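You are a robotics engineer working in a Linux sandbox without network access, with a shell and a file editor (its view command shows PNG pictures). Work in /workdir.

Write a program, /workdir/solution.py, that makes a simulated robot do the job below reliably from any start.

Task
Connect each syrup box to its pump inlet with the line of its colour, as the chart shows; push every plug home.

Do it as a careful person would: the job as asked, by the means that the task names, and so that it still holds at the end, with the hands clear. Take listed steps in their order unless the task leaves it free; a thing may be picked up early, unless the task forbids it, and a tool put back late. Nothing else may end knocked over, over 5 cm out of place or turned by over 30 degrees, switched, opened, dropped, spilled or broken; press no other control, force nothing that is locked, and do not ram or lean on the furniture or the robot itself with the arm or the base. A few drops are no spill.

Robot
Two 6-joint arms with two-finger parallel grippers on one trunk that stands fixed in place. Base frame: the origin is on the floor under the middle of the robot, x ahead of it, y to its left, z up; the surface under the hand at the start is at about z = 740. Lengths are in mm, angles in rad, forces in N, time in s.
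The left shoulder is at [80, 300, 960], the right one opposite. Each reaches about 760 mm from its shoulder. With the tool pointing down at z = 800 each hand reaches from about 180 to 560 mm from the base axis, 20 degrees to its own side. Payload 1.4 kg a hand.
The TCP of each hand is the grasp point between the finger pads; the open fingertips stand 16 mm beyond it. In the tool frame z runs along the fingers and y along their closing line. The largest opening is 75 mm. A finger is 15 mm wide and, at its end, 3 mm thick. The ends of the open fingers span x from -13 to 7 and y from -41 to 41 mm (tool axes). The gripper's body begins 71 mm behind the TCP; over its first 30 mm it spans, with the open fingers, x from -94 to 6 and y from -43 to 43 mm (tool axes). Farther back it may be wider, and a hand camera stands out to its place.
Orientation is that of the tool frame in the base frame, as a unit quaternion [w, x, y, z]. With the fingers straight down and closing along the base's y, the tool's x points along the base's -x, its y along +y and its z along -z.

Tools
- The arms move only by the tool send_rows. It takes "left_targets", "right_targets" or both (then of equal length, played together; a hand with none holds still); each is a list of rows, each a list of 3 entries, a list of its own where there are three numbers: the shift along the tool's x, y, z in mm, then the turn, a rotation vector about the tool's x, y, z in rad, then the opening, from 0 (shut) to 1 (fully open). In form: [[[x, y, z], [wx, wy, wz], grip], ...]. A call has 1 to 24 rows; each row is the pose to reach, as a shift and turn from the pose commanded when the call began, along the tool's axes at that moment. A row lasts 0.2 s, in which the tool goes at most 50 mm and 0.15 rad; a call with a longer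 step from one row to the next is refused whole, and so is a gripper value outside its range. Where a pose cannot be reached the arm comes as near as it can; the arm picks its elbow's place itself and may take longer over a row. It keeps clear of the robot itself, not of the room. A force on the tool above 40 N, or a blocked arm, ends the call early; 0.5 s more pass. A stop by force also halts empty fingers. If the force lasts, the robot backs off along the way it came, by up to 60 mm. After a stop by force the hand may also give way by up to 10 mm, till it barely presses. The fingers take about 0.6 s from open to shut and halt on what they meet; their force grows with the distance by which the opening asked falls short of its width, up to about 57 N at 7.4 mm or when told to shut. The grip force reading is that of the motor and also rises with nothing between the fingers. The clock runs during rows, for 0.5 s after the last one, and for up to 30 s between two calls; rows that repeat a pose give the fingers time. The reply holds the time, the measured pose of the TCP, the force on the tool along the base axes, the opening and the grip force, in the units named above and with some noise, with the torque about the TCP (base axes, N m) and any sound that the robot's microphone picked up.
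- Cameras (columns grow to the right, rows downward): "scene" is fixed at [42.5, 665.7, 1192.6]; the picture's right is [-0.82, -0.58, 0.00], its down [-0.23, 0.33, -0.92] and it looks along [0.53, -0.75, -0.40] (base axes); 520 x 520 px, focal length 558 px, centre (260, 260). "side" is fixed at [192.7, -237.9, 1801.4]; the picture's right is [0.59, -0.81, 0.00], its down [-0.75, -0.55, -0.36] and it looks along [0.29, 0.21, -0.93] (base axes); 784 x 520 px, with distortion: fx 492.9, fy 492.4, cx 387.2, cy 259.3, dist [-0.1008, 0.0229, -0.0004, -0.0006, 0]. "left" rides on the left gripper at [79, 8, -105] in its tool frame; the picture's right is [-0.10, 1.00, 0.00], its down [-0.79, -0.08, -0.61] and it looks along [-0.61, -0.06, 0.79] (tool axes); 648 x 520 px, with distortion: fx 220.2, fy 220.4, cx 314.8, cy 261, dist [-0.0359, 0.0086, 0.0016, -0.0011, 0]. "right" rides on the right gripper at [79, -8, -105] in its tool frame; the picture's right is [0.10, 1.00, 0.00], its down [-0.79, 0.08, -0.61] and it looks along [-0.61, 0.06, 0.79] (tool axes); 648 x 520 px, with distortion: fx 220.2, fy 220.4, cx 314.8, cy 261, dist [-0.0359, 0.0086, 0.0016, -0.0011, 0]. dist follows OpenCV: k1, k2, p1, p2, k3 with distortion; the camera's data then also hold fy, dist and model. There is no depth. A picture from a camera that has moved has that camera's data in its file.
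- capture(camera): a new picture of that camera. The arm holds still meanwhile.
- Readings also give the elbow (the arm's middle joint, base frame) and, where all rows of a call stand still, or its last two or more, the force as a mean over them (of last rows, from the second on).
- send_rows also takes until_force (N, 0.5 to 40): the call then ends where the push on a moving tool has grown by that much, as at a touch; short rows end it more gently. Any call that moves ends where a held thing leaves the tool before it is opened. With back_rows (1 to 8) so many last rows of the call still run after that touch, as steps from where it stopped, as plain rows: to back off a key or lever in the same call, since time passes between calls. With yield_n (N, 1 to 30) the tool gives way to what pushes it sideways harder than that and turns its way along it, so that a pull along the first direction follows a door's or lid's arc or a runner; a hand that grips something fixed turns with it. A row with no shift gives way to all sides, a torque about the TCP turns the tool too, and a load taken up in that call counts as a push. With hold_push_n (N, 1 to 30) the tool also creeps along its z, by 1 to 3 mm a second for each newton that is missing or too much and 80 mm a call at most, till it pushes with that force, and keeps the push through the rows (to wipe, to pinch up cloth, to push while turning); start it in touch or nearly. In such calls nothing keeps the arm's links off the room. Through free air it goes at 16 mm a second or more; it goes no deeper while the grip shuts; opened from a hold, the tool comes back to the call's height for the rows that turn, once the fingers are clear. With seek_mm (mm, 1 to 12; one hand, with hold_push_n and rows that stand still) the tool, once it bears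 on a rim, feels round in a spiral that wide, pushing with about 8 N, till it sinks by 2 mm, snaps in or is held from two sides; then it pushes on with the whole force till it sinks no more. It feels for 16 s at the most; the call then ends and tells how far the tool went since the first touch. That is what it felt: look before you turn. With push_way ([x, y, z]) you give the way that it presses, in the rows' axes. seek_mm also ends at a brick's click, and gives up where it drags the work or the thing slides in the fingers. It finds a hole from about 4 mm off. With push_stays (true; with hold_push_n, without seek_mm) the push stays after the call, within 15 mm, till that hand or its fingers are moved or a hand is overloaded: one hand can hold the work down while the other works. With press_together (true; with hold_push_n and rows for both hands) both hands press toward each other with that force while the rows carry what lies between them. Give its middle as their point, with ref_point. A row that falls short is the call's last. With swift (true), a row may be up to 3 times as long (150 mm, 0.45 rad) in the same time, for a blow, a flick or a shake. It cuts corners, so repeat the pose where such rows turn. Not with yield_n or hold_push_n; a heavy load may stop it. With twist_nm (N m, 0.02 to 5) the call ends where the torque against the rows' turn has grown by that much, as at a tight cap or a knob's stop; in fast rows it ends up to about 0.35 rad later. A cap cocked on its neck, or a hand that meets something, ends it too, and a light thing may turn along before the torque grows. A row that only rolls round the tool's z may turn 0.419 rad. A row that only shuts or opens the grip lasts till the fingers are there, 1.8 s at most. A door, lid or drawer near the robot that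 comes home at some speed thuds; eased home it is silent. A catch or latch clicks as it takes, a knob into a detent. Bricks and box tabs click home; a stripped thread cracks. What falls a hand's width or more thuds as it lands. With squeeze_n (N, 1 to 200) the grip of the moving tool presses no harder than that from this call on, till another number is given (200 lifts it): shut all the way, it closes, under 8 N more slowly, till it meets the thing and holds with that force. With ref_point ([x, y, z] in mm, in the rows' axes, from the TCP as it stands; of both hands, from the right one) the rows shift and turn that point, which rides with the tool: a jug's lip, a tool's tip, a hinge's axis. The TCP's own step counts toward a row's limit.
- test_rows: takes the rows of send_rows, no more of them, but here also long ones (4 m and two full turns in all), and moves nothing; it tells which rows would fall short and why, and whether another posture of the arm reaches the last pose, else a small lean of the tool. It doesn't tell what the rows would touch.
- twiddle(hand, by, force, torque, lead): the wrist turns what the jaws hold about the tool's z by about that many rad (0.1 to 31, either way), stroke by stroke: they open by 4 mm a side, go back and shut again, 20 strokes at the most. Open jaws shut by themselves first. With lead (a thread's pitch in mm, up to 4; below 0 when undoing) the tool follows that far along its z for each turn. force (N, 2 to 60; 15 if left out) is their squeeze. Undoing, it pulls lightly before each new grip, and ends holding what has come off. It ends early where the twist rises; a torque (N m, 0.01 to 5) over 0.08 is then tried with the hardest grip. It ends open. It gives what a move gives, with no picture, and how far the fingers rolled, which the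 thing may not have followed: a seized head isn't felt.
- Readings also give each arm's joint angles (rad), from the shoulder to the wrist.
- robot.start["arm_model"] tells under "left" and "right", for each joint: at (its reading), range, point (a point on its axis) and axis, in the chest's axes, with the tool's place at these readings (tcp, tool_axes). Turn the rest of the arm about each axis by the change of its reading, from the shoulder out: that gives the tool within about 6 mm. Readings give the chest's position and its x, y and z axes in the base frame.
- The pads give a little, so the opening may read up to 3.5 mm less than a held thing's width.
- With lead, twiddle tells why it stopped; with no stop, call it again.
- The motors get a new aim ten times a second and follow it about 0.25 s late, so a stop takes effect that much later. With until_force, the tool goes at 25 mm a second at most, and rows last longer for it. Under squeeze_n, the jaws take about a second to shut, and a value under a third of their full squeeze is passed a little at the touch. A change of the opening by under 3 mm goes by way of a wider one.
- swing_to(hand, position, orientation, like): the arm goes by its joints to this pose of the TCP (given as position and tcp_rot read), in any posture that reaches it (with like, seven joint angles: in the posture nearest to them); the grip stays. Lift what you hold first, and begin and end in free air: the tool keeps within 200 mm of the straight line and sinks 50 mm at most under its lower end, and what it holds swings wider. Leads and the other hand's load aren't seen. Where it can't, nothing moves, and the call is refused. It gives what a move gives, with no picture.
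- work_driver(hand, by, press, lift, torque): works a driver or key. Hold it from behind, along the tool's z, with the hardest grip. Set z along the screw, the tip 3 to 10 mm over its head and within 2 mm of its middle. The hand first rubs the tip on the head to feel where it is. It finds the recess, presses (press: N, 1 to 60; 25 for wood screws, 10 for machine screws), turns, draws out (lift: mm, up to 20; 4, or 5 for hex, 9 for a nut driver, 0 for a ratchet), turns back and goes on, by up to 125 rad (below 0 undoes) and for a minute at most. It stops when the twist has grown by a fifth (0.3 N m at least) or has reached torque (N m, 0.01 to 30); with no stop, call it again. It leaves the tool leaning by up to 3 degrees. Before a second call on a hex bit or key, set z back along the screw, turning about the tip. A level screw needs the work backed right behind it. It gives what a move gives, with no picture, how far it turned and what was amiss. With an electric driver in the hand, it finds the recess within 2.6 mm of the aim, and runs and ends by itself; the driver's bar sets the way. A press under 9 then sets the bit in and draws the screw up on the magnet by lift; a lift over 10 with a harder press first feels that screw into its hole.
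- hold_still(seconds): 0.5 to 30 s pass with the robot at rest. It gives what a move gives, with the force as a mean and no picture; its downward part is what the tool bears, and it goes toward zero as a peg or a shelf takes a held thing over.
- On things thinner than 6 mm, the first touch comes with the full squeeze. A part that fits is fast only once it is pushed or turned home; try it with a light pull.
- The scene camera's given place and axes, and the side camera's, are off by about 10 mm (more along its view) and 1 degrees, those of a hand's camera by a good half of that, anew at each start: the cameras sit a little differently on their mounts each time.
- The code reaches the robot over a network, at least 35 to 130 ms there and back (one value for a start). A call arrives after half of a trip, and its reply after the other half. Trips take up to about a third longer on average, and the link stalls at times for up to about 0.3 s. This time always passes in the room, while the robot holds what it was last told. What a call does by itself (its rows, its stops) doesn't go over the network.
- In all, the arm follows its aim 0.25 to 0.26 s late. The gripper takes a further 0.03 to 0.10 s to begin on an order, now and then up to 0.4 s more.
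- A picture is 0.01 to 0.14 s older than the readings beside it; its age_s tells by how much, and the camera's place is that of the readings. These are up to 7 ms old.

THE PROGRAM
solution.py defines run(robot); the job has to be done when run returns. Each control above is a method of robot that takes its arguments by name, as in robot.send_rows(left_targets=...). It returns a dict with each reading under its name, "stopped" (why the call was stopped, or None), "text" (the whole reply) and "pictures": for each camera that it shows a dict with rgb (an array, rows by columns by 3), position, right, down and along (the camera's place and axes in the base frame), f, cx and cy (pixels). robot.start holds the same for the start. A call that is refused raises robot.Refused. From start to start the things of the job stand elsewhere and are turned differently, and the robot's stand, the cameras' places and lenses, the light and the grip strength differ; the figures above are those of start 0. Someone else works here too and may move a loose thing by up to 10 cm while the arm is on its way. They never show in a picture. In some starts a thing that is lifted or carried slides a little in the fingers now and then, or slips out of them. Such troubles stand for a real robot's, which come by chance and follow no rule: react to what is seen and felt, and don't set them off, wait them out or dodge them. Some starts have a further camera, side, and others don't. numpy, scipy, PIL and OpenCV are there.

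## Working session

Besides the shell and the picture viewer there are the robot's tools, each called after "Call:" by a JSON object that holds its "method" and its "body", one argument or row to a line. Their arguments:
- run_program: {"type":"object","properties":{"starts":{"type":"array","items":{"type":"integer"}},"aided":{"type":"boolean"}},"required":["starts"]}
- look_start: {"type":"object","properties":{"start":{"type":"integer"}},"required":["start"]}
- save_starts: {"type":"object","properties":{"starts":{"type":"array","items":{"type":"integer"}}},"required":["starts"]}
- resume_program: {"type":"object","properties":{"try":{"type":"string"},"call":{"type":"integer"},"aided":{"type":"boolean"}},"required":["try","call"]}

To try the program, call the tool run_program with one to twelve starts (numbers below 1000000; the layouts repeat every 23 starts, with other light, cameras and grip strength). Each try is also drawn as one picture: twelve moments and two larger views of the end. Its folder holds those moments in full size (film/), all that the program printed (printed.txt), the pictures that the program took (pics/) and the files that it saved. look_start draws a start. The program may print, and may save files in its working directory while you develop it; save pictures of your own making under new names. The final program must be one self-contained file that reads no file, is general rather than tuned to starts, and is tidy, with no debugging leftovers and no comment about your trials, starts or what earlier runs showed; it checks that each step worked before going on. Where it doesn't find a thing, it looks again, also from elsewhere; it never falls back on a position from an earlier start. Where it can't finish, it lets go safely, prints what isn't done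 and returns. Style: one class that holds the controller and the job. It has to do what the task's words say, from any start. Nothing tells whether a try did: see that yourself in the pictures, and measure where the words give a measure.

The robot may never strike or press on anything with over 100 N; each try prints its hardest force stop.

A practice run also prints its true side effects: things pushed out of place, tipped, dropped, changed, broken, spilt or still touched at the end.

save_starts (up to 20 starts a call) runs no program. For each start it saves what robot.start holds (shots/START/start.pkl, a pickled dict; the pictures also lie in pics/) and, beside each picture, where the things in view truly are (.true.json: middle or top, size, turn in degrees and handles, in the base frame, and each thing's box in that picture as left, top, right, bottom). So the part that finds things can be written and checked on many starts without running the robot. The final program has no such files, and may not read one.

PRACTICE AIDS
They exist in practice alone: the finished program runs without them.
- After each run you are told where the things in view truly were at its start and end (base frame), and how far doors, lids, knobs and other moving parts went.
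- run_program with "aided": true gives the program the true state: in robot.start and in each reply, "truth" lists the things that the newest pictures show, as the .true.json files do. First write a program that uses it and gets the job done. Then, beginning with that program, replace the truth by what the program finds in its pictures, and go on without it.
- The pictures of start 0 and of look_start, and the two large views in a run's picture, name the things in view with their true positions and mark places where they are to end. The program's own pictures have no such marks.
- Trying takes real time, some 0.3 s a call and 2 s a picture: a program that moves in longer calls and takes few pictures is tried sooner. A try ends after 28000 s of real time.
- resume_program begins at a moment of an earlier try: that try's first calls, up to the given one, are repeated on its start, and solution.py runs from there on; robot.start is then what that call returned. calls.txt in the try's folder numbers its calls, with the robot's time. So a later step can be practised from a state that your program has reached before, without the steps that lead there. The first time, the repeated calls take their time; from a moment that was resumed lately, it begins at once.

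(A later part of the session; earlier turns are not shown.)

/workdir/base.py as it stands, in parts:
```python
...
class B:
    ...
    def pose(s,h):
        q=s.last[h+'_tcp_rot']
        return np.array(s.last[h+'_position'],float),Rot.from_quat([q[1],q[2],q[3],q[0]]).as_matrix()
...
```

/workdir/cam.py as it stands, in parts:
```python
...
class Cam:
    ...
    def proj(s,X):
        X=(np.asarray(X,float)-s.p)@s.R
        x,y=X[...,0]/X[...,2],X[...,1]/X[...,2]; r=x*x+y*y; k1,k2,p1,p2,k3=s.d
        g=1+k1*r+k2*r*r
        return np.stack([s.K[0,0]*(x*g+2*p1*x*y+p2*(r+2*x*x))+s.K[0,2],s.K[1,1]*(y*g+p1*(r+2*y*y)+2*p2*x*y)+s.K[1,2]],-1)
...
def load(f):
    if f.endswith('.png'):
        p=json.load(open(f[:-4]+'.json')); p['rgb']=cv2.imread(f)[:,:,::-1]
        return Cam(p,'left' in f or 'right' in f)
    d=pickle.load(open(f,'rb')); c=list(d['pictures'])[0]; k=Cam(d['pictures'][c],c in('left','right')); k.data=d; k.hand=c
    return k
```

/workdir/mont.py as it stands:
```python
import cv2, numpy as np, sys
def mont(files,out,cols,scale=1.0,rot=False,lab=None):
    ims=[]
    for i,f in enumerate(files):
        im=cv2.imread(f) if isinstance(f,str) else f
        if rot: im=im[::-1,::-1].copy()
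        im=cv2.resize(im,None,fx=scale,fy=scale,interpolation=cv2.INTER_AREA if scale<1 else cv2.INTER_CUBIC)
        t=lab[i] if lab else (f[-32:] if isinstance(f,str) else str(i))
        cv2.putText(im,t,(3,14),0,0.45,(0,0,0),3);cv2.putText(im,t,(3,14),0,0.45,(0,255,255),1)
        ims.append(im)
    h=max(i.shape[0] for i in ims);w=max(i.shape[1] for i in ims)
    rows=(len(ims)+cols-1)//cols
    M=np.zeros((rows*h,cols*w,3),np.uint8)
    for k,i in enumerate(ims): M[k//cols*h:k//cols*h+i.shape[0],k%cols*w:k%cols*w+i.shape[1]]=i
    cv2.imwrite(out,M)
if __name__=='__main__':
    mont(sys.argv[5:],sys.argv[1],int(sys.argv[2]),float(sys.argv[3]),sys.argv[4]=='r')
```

View /workdir/tmp/a.jpg

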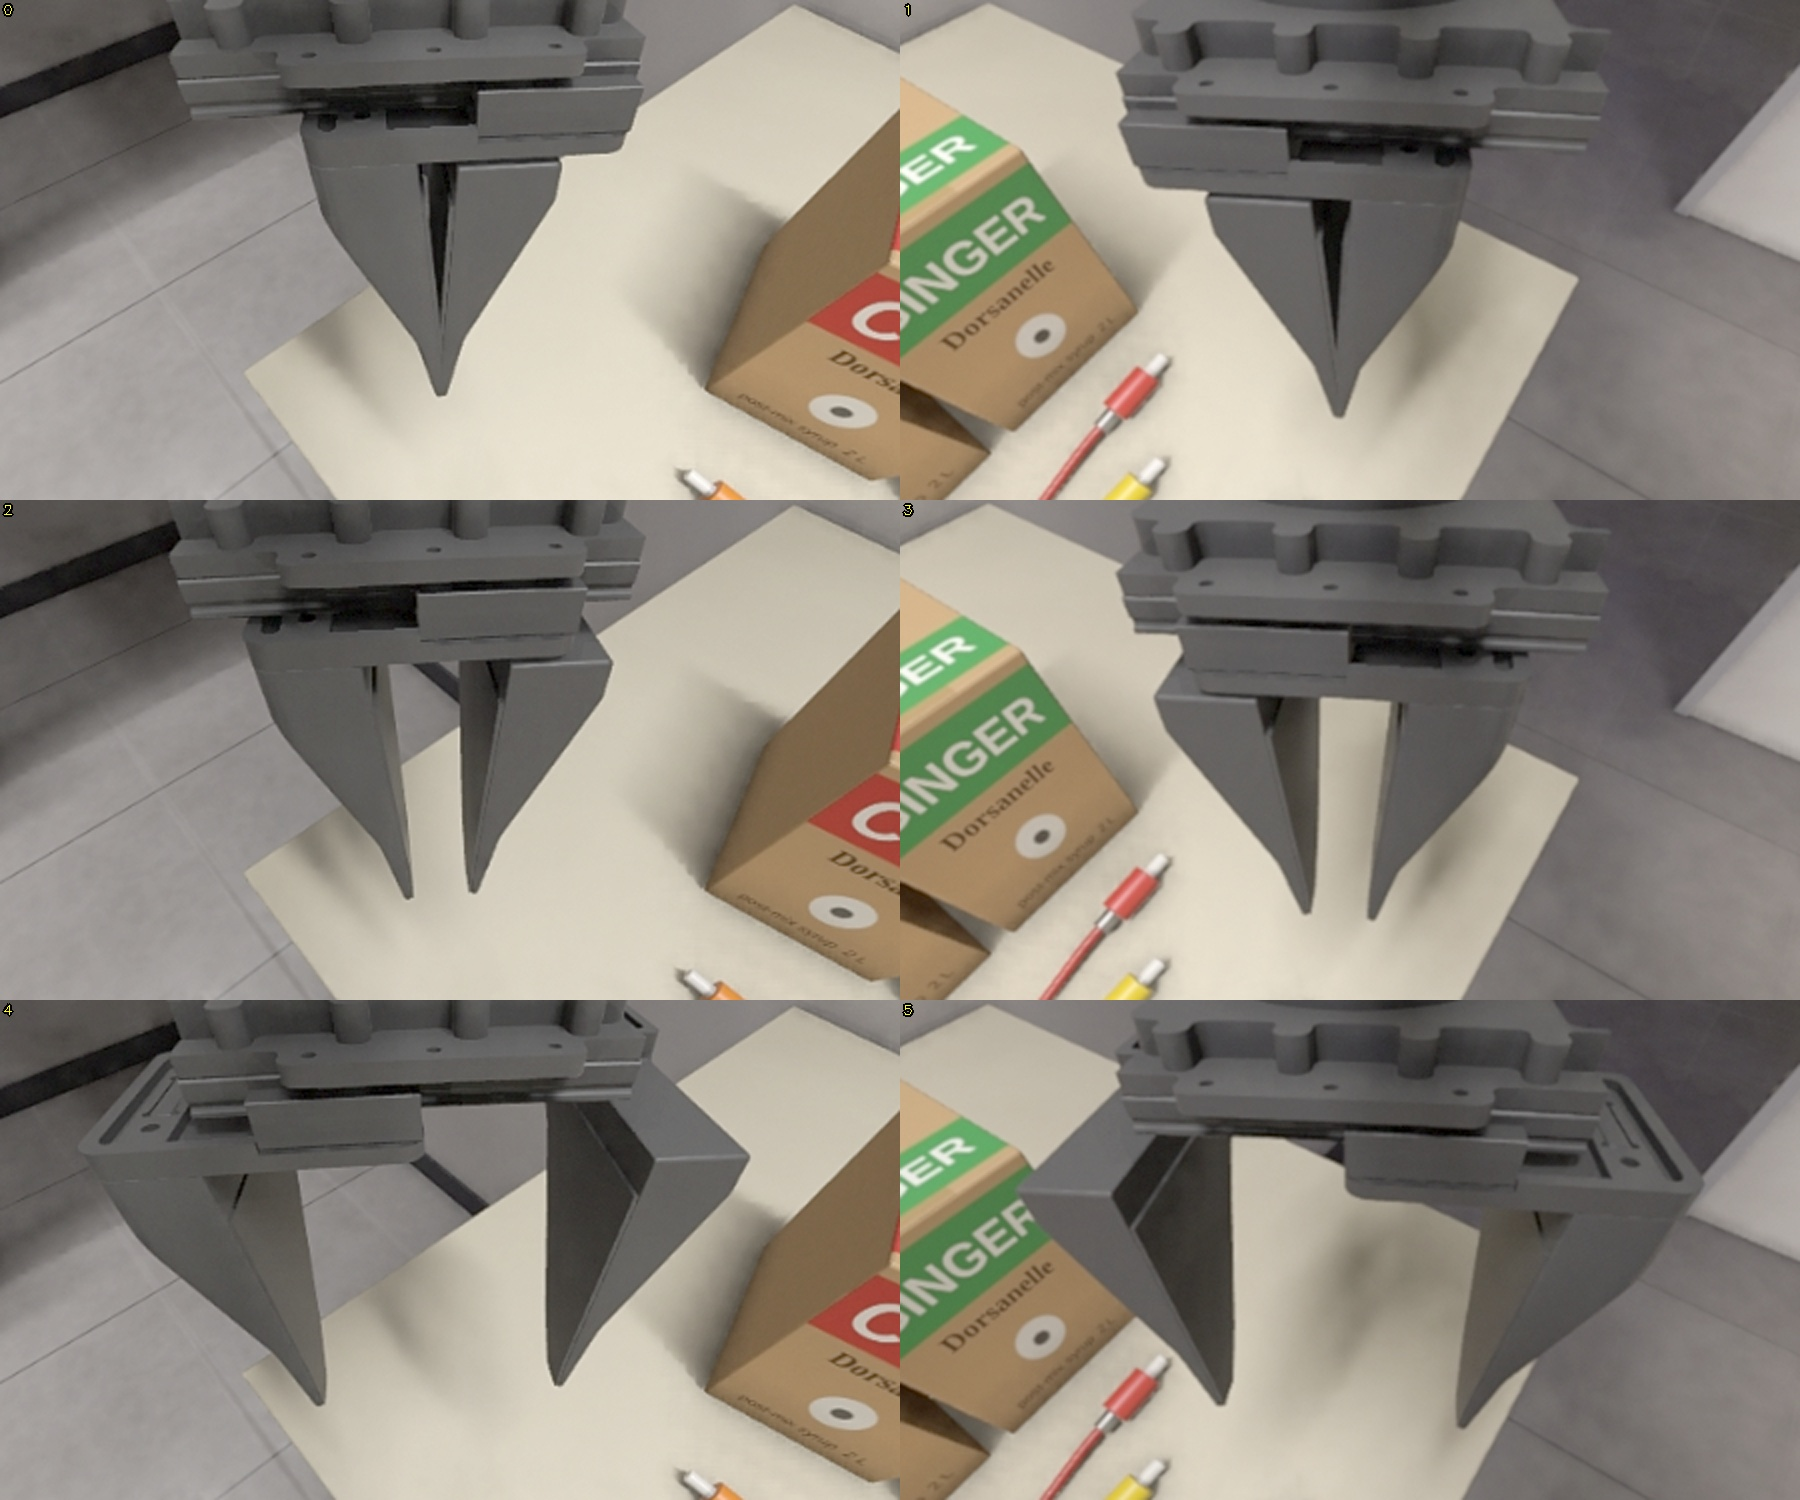

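```bash
cd /workdir && python3 -c "
from cam import *
import glob
H=np.zeros((128,180))
fs=glob.glob('shots/*/pics/000_left.png')+glob.glob('shots/*/pics/000_right.png')+glob.glob('runs/003*/pics/*[05]_left.png')+glob.glob('runs/003*/pics/*[05]_right.png')
for f in fs:
    im=cv2.imread(f); h=cv2.cvtColor(im,cv2.COLOR_BGR2HSV).reshape(-1,3).astype(int); h=h[h[:,2]>50]
    np.add.at(H,(h[:,1]//2,(h[:,0]+20)%180),1)
I=cv2.applyColorMap((np.log1p(H)/np.log1p(H.max())*255).astype('u1'),cv2.COLORMAP_TURBO)
I=cv2.resize(I,None,fx=8,fy=5,interpolation=0)
for h in range(-40,320,20): cv2.putText(I,str(h),((h+40)*4,630),0,0.5,(255,255,255)); cv2.line(I,((h+40)*4,600),((h+40)*4,640),(255,255,255))
for s in range(1,10): cv2.putText(I,'-%.1f'%(s/10),(0,int(s*64)+4),0,0.5,(255,255,255))
cv2.imwrite('tmp/a.jpg',I)
for i in range(20):
    o=[]
    for h in ('left','right'):
        c=load(f'shots/{i}/pics/000_{h}.png'); px=c.rgb[280:380,100:550].reshape(-1,3).astype(float); v=px.sum(1); o.append(np.median(px[v>np.percentile(v,60)],0))
    print(i,*o)
"
```

```text
0 [233. 216. 184.] [215. 197. 167.]
1 [183. 164. 142.] [157. 138. 119.]
2 [200. 184. 159.] [245. 226. 197.]
3 [215. 200. 174.] [191. 195. 177.]
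4 [213. 203. 172.] [170. 168. 148.]
5 [180. 170. 150.] [157. 143. 123.]
6 [195. 180. 163.] [203. 194. 177.]
7 [180. 163. 142.] [173. 153. 129.]
8 [250. 221. 189.] [173. 156. 136.]
9 [243. 231. 201.] [189. 176. 152.]
10 [175. 166. 144.] [185. 165. 136.]
11 [204. 193. 171.] [149. 146. 127.]
12 [198. 180. 152.] [151. 140. 117.]
13 [229. 213. 191.] [195. 180. 158.]
14 [168. 154. 138.] [186. 178. 162.]
15 [160. 148. 123.] [215. 200. 168.]
16 [176. 167. 146.] [188. 171. 146.]
17 [181. 164. 141.] [197. 184. 158.]
18 [199. 179. 148.] [188. 160. 129.]
19 [234. 214. 183.] [219. 205. 189.]
```

View /workdir/tmp/a.jpg

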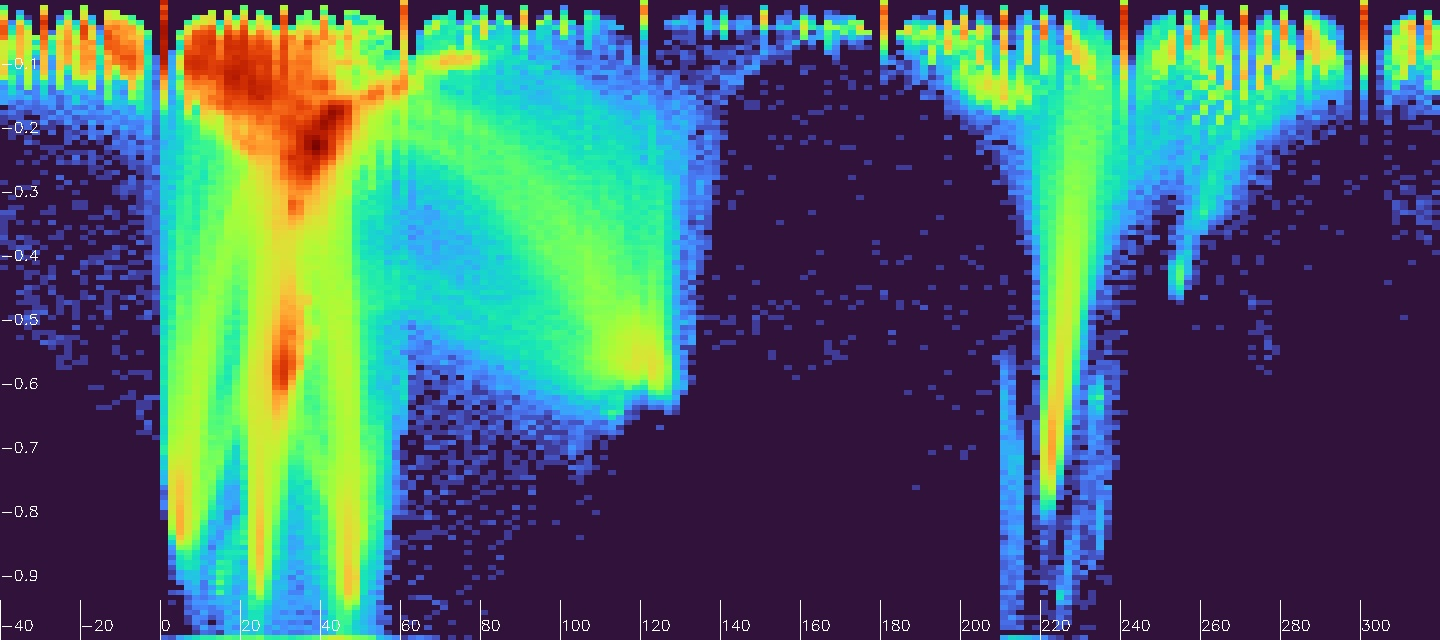

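```bash
cd /workdir && cat > vis.py <<'E'
from cam import *
from scipy.optimize import least_squares
COL={'red':(3,11,.5),'yellow':(48,8,.55),'blue':(223,18,.42),'orange':(23,6.5,.62),'green':(116,28,.36)}
def ramp(x): return np.clip(x+0.5,0,1)
def maps(c):
    if hasattr(c,'m'): return c.m
    c.f=c.rgb.astype('f4')
    h,s,v=cv2.split(cv2.cvtColor(cv2.GaussianBlur(c.f,(0,0),0.6),cv2.COLOR_RGB2HSV))
    m={}
    for k,(h0,dh,s0) in COL.items():
        if k=='orange': s0=np.clip(0.5+(h-25)*0.06,0.5,0.8)
        m[k]=ramp((dh-np.abs((h-h0+180)%360-180))/3)*ramp((s-s0)/0.1)*ramp((v-30)/15)
    m['white']=ramp((0.38-s)/0.12)
    m['min']=c.f.min(2); m['v']=v
    c.m=m; return m
def samp(im,uv):
    sh=uv.shape[:-1]
    o=cv2.remap(im,uv.reshape(sh[0],-1,2).astype('f4'),None,cv2.INTER_LINEAR,borderMode=cv2.BORDER_REPLICATE)
    return o.reshape(sh+im.shape[2:])
def edges(c,ins,uv,n,reach,img=None):
    t=np.arange(-reach-2,reach+2.01,0.5)
    P=uv[:,None]+t[None,:,None]*n[:,None]
    pr=samp(c.f if img is None else img,P); I=samp(ins,P)
    g=np.linalg.norm(np.atleast_3d(pr[:,4:]+pr[:,3:-1]-pr[:,1:-3]-pr[:,:-4]),axis=2)/2
    step=np.clip(I[:,:-8]-I[:,8:],0,1)
    sc=step*np.sqrt(g[:,2:-2])*np.exp(-0.5*(t[4:-4]/reach)**2)*((g[:,2:-2]>=g[:,1:-3])&(g[:,2:-2]>=g[:,3:-1]))
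    k=sc.argmax(1); i=np.arange(len(k))
    a,b,d=g[i,k+1],g[i,k+2],g[i,k+3]
    off=t[k+4]+0.25*np.clip((a-d)/np.minimum(a-2*b+d,-1e-6),-1,1)
    ok=(step[i,k]>0.4)&(b>7)&(sc[i,k]>0)
    q=uv+off[:,None]*n
    ok&=(q>3).all(1)&(q<[644,516]).all(1)
    if hasattr(c,'hidden'): ok&=samp(c.hidden,q)<0.5
    return q,ok
def circle(cy,cz,r,n,sign=1):
    a=np.arange(n)*2*np.pi/n; N=np.c_[0*a,np.cos(a),np.sin(a)]
    return [0,cy,cz]+r*N,sign*N
def seg(a,b,n,N): return np.linspace(a,b,n),np.tile(N,(n,1)).astype(float)
def face(name):
    if name=='pump':
        return [('bright',)+circle(47*(2-i),42,r,n,s) for i in range(5) for r,n,s in ((13,24,1),)]
    return [('white',)+circle(0,45,15,32),(name,)+seg([0,-50,129.6],[0,50,129.6],20,[0,0,1]),(name,)+seg([0,-50,91],[0,50,91],20,[0,0,-1]),
            (name,)+seg([0,55,95],[0,55,126],8,[0,1,0]),(name,)+seg([0,-55,95],[0,-55,126],8,[0,-1,0])]
def Rz(a): return np.array([[np.cos(a),-np.sin(a),0],[np.sin(a),np.cos(a),0],[0,0,1]])
def place(pose,X): return X@Rz(pose[2]).T+[pose[0],pose[1],740]
def match(c,name,pose,reach):
    m=maps(c); o=[]
    if 'bright' not in m:
        mn=cv2.GaussianBlur(m['min'],(0,0),0.6); m['bright']=ramp((mn/(cv2.dilate(mn,np.ones((9,9)))+1)-0.7)/0.3)
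    for k,X,N in face(name):
        W=place(pose,X); vis=((W-c.p)@c.R); vis=(vis[:,2]>30)&(np.hypot(vis[:,0],vis[:,1])<2.2*vis[:,2])
        if not vis.any(): continue
        X,N,W=X[vis],N[vis],W[vis]
        T=np.cross(N,[1,0,0]); uv=c.proj(W); t=c.proj(place(pose,X+T))-uv; n=t[:,::-1]*[1,-1]; n/=np.linalg.norm(n,axis=1)[:,None]
        n*=np.sign(((c.proj(place(pose,X+N))-uv)*n).sum(1))[:,None]
        q,ok=edges(c,m[k],uv,n,reach)
        o.append(np.c_[X,q,n][ok])
    return np.vstack(o) if o else np.zeros((0,7))
def show(c,obs=(),pts=(),sc=2):
    im=cv2.resize(c.rgb[:,:,::-1],None,fx=sc,fy=sc,interpolation=cv2.INTER_CUBIC)
    for q in obs: cv2.circle(im,tuple((((q+.5)*sc-.5)*16).astype(int)),12,(255,255,0),-1,cv2.LINE_AA,4)
    for q in pts:
        if np.abs(q).max()<3000: cv2.circle(im,tuple((((q+.5)*sc-.5)*16).astype(int)),10,(255,0,255),-1,cv2.LINE_AA,4)
    return im
E
cat > t_kin.py <<'E'
from vis import *
import sys,itertools
st=sys.argv[1]
caps=[load('runs/003_start%s/cap%03d.pkl'%(st,i)) for i in range(9,49)]
NM={'cola':'red','lemon':'yellow','tonic':'blue','mango':'orange','ginger':'green','syrup':'pump'}
poses={}
for c in caps:
    for t in c.data['truth']:
        n=t['name'].split()[0]
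        if n in NM:
            a=np.radians(t['yaw']+90); poses[NM[n]]=np.array([t['centre'][0]-75*np.cos(a),t['centre'][1]-75*np.sin(a),a])
poses['pump'][1]=round(poses['pump'][1]/2.5)*2.5
for k,d in (('yellow',197.5),('blue',-197.5),('orange',-322.5),('green',-447.5)): poses.setdefault(k,poses['pump']+[0,d,0])
print(poses)
for h in ('left','right'):
    mx=np.percentile([c.rgb.max(2) for c in caps if c.hand==h],85,axis=0); hid=(mx<85).astype('u1'); hid[310:]=0
    n,l=cv2.connectedComponents(hid); hid=cv2.dilate((l==l[30,330]).astype('f4'),np.ones((7,7)))
    for c in caps:
        if c.hand==h: c.hidden=hid
ims=[];out=[]
for c in caps:
    p0,R0=c.p.copy(),c.R.copy(); c.p0,c.R0=p0,R0
    def setp(v): c.p=p0+v[:3]; c.R=Rot.from_rotvec(v[3:]).as_matrix()@R0
    best=[]
    for a,b in itertools.product(np.arange(-6,6.1,2),repeat=2):
        v=np.r_[0,0,0,R0@np.radians([a,b,0])]; setp(v); best.append((sum(len(match(c,k,p,4)) for k,p in poses.items()),list(v)))
    v=np.array(max(best)[1])
    for reach in (10,8,6,4,3,2,2):
        setp(v); O={k:match(c,k,p,reach) for k,p in poses.items()}
        W=np.vstack([place(poses[k],o[:,:3]) for k,o in O.items()]); A=np.vstack(list(O.values()))
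        def f(v): setp(v); return np.r_[((c.proj(W)-A[:,3:5])*A[:,5:]).sum(1),v[:3]/50]
        r=least_squares(f,v,loss='cauchy',f_scale=reach/4,x_scale=[1,1,1,.005,.005,.005]); v=r.x
    setp(v); c.O=O; c.v=v
    ims.append(show(c,A[:,3:5],c.proj(W),1))
# refine the box poses
for it in range(1):
    ks=[k for k in poses if k!='pump']
    from scipy.sparse import lil_matrix
    def F(x):
        P={**poses,**{k:poses[k]+x[3*i:3*i+3] for i,k in enumerate(ks)}}; o=[]
        for j,c in enumerate(caps):
            v=x[15+6*j:21+6*j]; c.v=v; c.p=c.p0+v[:3]; c.R=Rot.from_rotvec(v[3:]).as_matrix()@c.R0
            W=np.vstack([place(P[k],q[:,:3]) for k,q in c.O.items()]); A=np.vstack(list(c.O.values()))
            c.res=((c.proj(W)-A[:,3:5])*A[:,5:]).sum(1); c.A=A; c.dist=(W-c.p)@c.R[:,2]; o.append(c.res)
        return np.concatenate(o)
    x=np.r_[np.zeros(15),np.concatenate([c.v for c in caps])]; F(x)
    S=lil_matrix((sum(len(c.res) for c in caps),len(x))); S[:,:15]=1; a=0
    for j,c in enumerate(caps): S[a:a+len(c.res),15+6*j:21+6*j]=1; a+=len(c.res)
    r=least_squares(F,x,jac_sparsity=S,x_scale='jac',loss='soft_l1',f_scale=0.3,max_nfev=30); F(r.x)
    print(ks,r.x[:15].reshape(5,3)*[1,1,57.3])
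for c in caps:
    print(c.hand,len(c.res),'%.2f'%np.median(np.abs(c.res)),c.v[:3],np.degrees(c.v[3:]))
    out.append(dict(hand=c.hand,v=c.v,p0=c.p0,R0=c.R0,O=c.O,data={k:v for k,v in c.data.items() if k not in('pictures','left','right','scene','side')}))
pickle.dump((out,{**poses,**{k:poses[k]+r.x[3*i:3*i+3] for i,k in enumerate(ks)}}),open('tmp/kin%s.pkl'%st,'wb'))
from mont import mont
mont([ims[i] for i in (0,10,13,20,30,37)],'tmp/a.jpg',3)
E
time python3 t_kin.py 9
```

```text
{'red': array([529.56, 335.59,   0.26]), 'yellow': array([545., 210.,   0.]), 'pump': array([545. ,  12.5,   0. ]), 'green': array([ 545., -435.,    0.]), 'orange': array([ 545., -310.,    0.]), 'blue': array([ 545., -185.,    0.])}
['red', 'yellow', 'green', 'orange', 'blue'] [[-2.68  7.54  0.19]
 [-1.75  4.56  0.53]
 [-0.29 -8.38  0.73]
 [-0.78 -6.11 -0.12]
 [-0.87 -4.08 -0.23]]
left 264 0.24 [-9.65 14.46 -1.06] [ 2.07  1.46 -4.43]
left 328 0.26 [-5.47 14.97  3.35] [ 2.09  2.17 -4.47]
left 269 0.26 [-9.19 14.43  0.16] [ 2.14  1.56 -4.48]
left 239 0.28 [-9.16 14.37 -0.7 ] [ 2.2   1.46 -4.48]
left 267 0.25 [-9.36 14.18 -1.08] [ 2.16  1.35 -4.57]
left 323 0.18 [-10.39  14.96  -3.33] [ 2.56  0.79 -4.77]
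left 248 0.30 [-9.49 14.65 -0.17] [ 2.37  1.67 -4.38]
left 228 0.24 [-9.51 12.93 -1.35] [ 2.31  1.3  -4.34]
left 282 0.20 [-9.1  15.01 -1.19] [ 2.17  1.22 -4.7 ]
left 130 0.58 [ 6.13  6.97 27.95] [ 0.19  5.83 -1.93]
left 376 0.17 [-7.95 13.54 -3.84] [ 4.35  0.56 -4.42]
left 237 0.18 [-9.59 11.37 -4.36] [ 4.65  0.54 -4.19]
left 219 0.65 [-22.11  20.93 -42.46] [-0.23 -1.55 -4.29]
left 341 0.20 [ 2.58 11.67 -1.26] [ 0.73 -1.08 -4.23]
left 474 0.22 [ 0.8  11.07 -3.52] [ 1.34 -0.65 -4.24]
left 149 0.22 [-17.68  11.03  -6.34] [ 2.91  2.34 -4.71]
left 345 0.16 [-5.57 15.37  2.78] [ 1.73  0.46 -4.64]
left 174 0.18 [-2.72  4.14  3.46] [ 4.    3.43 -1.62]
left 471 0.20 [-9.93 10.02 -6.56] [ 2.84 -1.09 -3.55]
left 284 0.39 [ 1.45 14.75 -4.16] [ 1.53 -1.48 -3.75]
right 224 0.25 [-4.09 -0.69 15.21] [ 0.76  2.4  -3.13]
right 332 0.22 [-5.41 -2.04  9.77] [ 1.06  0.84 -2.92]
right 241 0.29 [-5.19 -1.25 12.89] [ 0.84  1.86 -3.04]
right 190 0.25 [-5.73 -0.96 13.48] [ 0.74  1.95 -3.14]
right 217 0.25 [-4.44 -0.51 14.57] [ 0.77  2.21 -3.04]
right 307 0.28 [-7.05 -2.77  5.72] [ 0.9   0.21 -2.6 ]
right 223 0.30 [-4.54  0.36 14.09] [ 0.58  2.07 -3.01]
right 243 0.33 [-6.12  0.14 11.25] [ 0.86  1.43 -3.06]
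right 237 0.28 [-5.73 -1.01 10.98] [ 0.78  1.49 -2.88]
right 346 0.16 [-6.96 -1.87  5.2 ] [ 0.62 -0.15 -2.47]
right 320 0.15 [-7.14  0.47  1.99] [ 0.3  -0.79 -2.44]
right 275 0.15 [-7.45  3.61  1.  ] [ 0.26 -0.88 -2.34]
right 492 0.17 [-7.59  0.95  7.47] [-0.23 -0.49 -2.62]
right 302 0.18 [-11.73  -7.45   6.29] [-0.87  1.32 -2.45]
right 399 0.26 [-13.15  -5.91   2.96] [ 0.69  1.48 -2.41]
right 180 0.12 [-4.86 -5.64  2.67] [ 0.4  -2.12 -2.13]
right 276 0.15 [-6.49 -0.9   6.87] [-0.94 -0.24 -3.14]
right 328 0.17 [-6.73 -1.42  1.91] [ 0.38 -1.74 -2.04]
right 445 0.16 [-6.89 -4.92  7.34] [ 0.87  1.62 -2.12]
right 246 0.21 [-14.4   -8.67   2.93] [-0.84  0.85 -3.01]
real	0m23.735s
user	0m25.902s
sys	0m0.900s
```

View /workdir/tmp/a.jpg

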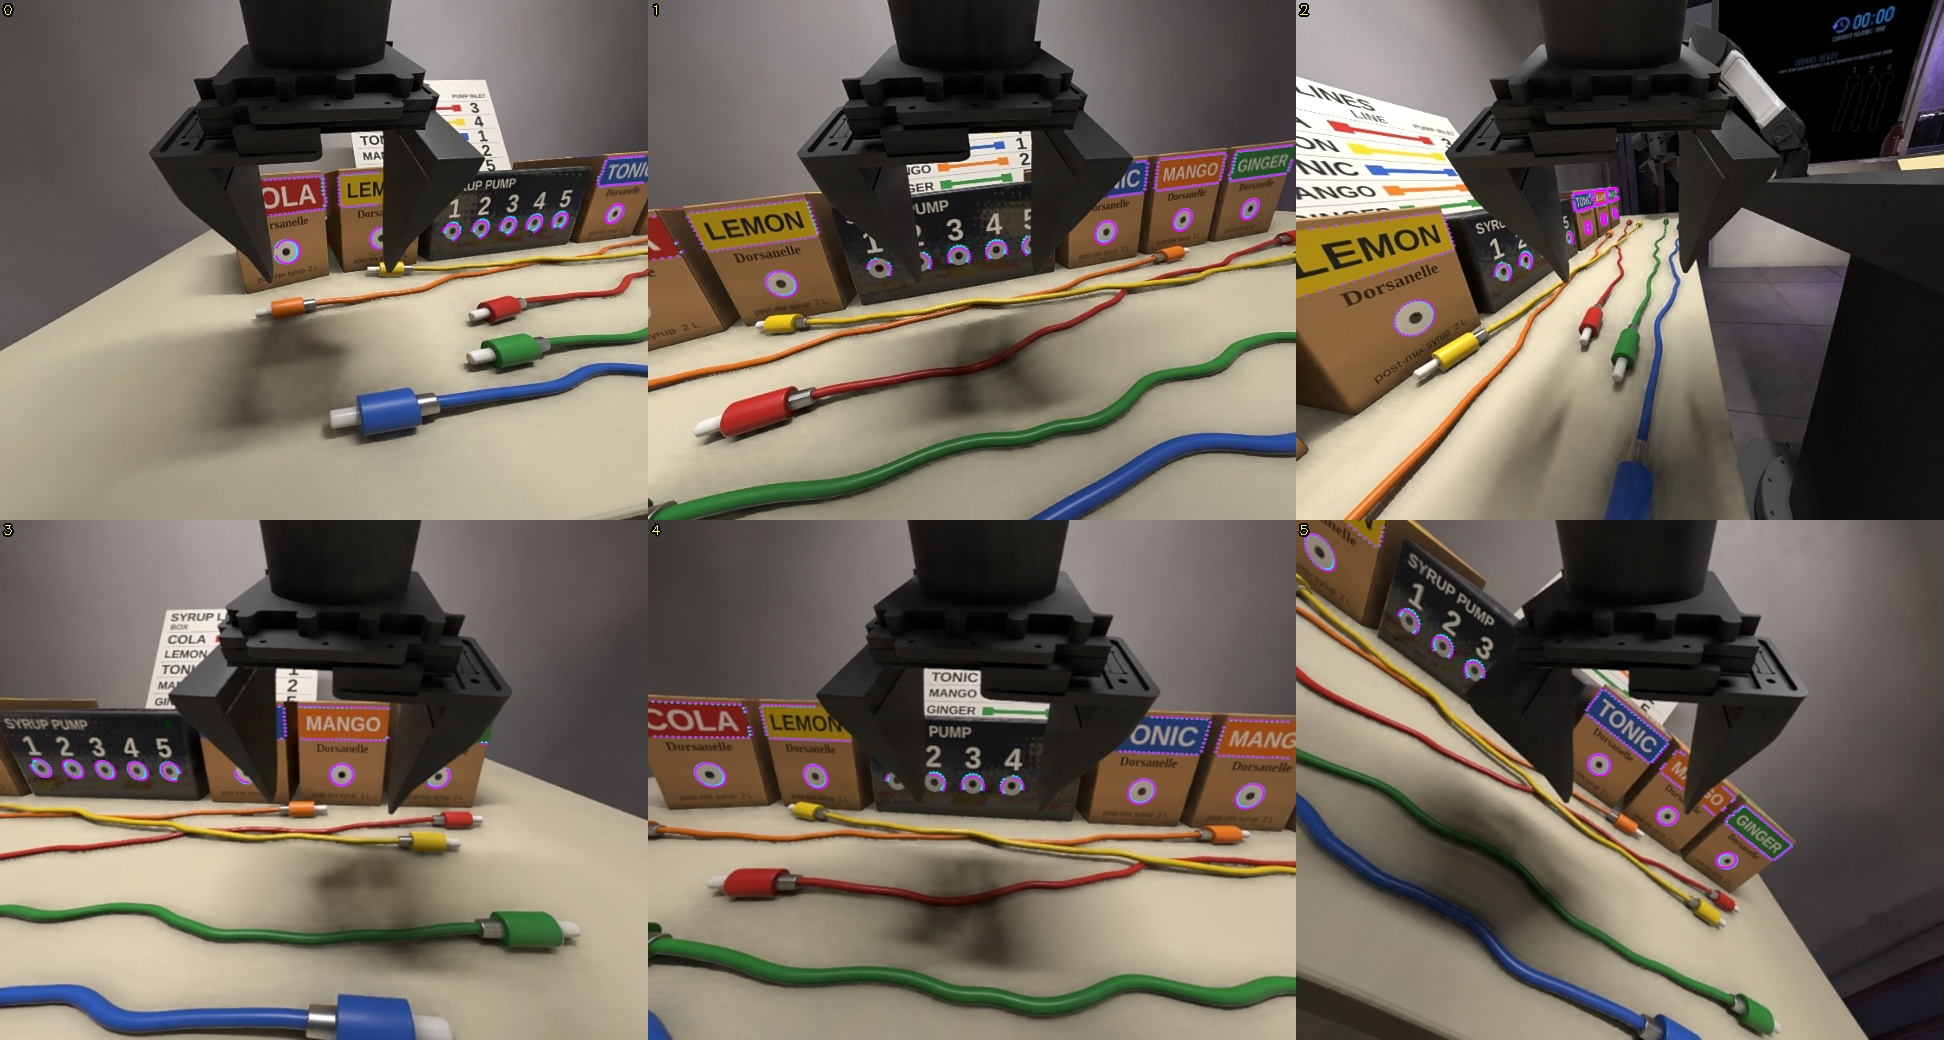

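```bash
cd /workdir && (python3 t_kin.py 0 | head -6 & python3 t_kin.py 5 | head -6; wait) && cat > t_dim.py <<'E'
from vis import *
import sys
from scipy.sparse import lil_matrix
for st in sys.argv[1:]:
    out,poses=pickle.load(open('tmp/kin%s.pkl'%st,'rb'))
    c=load('runs/003_start0/cap009.pkl'); K0=c.K.copy()
    keep=[]
    for o in out:
        c.p=o['p0']+o['v'][:3]; c.R=Rot.from_rotvec(o['v'][3:]).as_matrix()@o['R0']
        r=np.concatenate([((c.proj(place(poses[k],q[:,:3]))-q[:,3:5])*q[:,5:]).sum(1) for k,q in o['O'].items()])
        if np.median(np.abs(r))<0.36 and len(r)>140: keep.append(o)
    out=keep
    for k,d in (('yellow',197.5),('blue',-197.5),('orange',-322.5),('green',-447.5)): poses[k]=poses['pump']+[0,d,0]
    NG=19
    def F(x):
        g=x[:NG]; P={**poses,'red':poses['red']+g[:3]}; res=[]
        c.K=K0+[[g[11],0,g[12]],[0,g[11],g[13]],[0,0,0]]
        for j,o in enumerate(out):
            v=x[NG+6*j:NG+6+6*j]; c.p=o['p0']+v[:3]; c.R=Rot.from_rotvec(v[3:]).as_matrix()@o['R0']; o['v']=v; W=[];B=[]
            for k,q in o['O'].items():
                X=q[:,:3].copy(); b=np.zeros(len(X))
                if k=='pump':
                    i=np.round(X[:,1]/47); C=np.c_[0*i,47*i,42+0*i]; X=C+(X-C)*(1+g[3]/13)+np.c_[0*i+g[18]*0,i*g[4],0*i+g[5]]; b+=g[14]
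                else:
                    r=X[:,2]<70; X[r]=(X[r]-[0,0,45])*(1+g[6]/15)+[0,0,45]; b[r]=g[15]; b[~r]=g[16]
                    t=X[:,2]>129; bo=np.abs(X[:,2]-91)<.1; s=np.abs(X[:,1])>54
                    X[t,2]+=g[7]; X[bo,2]+=g[8]; X[s,1]*=1+g[9]/55; b[s]=g[17]; X[s,1]+=g[10]
                W.append(place(P[k],X)); B.append(b)
            A=np.vstack(list(o['O'].values()))
            o['res']=((c.proj(np.vstack(W))-A[:,3:5])*A[:,5:]).sum(1)+np.concatenate(B); res.append(o['res'])
        return np.concatenate(res)
    x=np.r_[np.zeros(NG),np.concatenate([o['v'] for o in out])]; r=F(x)
    idx=np.concatenate([np.full(len(o['res']),j) for j,o in enumerate(out)])
    for it in range(12):
        r=F(x); J=np.zeros((len(r),len(x)))
        for k in range(NG): d=np.zeros(len(x)); d[k]=1e-4; J[:,k]=(F(x+d)-r)/1e-4
        for k in range(6): d=np.zeros(len(x)); d[NG+k::6]=1e-5; J[np.arange(len(r)),NG+6*idx+k]=(F(x+d)-r)/1e-5
        w=1/(1+(r/max(0.3,5*0.5**it))**2)
        x=x-np.linalg.solve(J.T@(J*w[:,None])+1e-4*np.eye(len(x)),J.T@(w*r))
    r=F(x)
    print(st,len(out),np.median(np.abs(r)),dict(zip('rx ry ra pr psp pz br top bot hw yoff f cx cy bp bb bl bs'.split(),x[:NG].round(2).tolist())))
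    pickle.dump(out,open('tmp/dim%s.pkl'%st,'wb'))
E
python3 t_dim.py 0 5 9
```

```text
{'red': array([471.01, 340.69,   0.02]), 'yellow': array([495., 210.,   0.]), 'pump': array([495. ,  12.5,   0. ]), 'green': array([ 495., -435.,    0.]), 'orange': array([ 495., -310.,    0.]), 'blue': array([ 495., -185.,    0.])}
['red', 'yellow', 'green', 'orange', 'blue'] [[-2.01  6.72  0.6 ]
 [-1.62  4.33  0.23]
 [-1.63 -9.14  0.95]
 [-2.05 -6.78 -0.19]
 [-1.74 -4.76 -0.33]]
{'red': array([525., 290.,   0.]), 'yellow': array([545., 160.,   0.]), 'pump': array([545. , -37.5,   0. ]), 'green': array([ 545., -485.,    0.]), 'orange': array([ 545., -360.,    0.]), 'blue': array([ 545., -235.,    0.])}
['red', 'yellow', 'green', 'orange', 'blue'] [[-1.23  6.09  0.2 ]
 [-0.88  4.31  0.13]
 [-2.54 -8.67  0.51]
 [-2.45 -6.23 -0.56]
 [-1.85 -4.2  -0.34]]
0 37 0.08714165017684228 {'rx': 1.29, 'ry': -6.57, 'ra': -0.0, 'pr': -1.08, 'psp': -1.04, 'pz': 2.92, 'br': -0.65, 'top': -1.25, 'bot': -0.52, 'hw': -0.74, 'yoff': -0.01, 'f': 0.7, 'cx': 0.57, 'cy': -0.7, 'bp': 0.01, 'bb': 0.06, 'bl': 0.06, 'bs': 0.01}
5 39 0.08438399348965661 {'rx': 2.13, 'ry': -6.59, 'ra': -0.0, 'pr': -0.93, 'psp': -1.01, 'pz': 2.94, 'br': -0.64, 'top': -1.4, 'bot': -0.57, 'hw': -1.1, 'yoff': -0.0, 'f': 0.38, 'cx': 0.27, 'cy': 0.12, 'bp': -0.07, 'bb': 0.07, 'bl': 0.06, 'bs': 0.23}
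9 37 0.08135962856939703 {'rx': 2.77, 'ry': -6.48, 'ra': -0.01, 'pr': -0.91, 'psp': -1.03, 'pz': 2.94, 'br': -0.61, 'top': -1.39, 'bot': -0.57, 'hw': -0.92, 'yoff': 0.18, 'f': 0.68, 'cx': -0.45, 'cy': 0.61, 'bp': -0.13, 'bb': 0.03, 'bl': 0.06, 'bs': 0.17}
```

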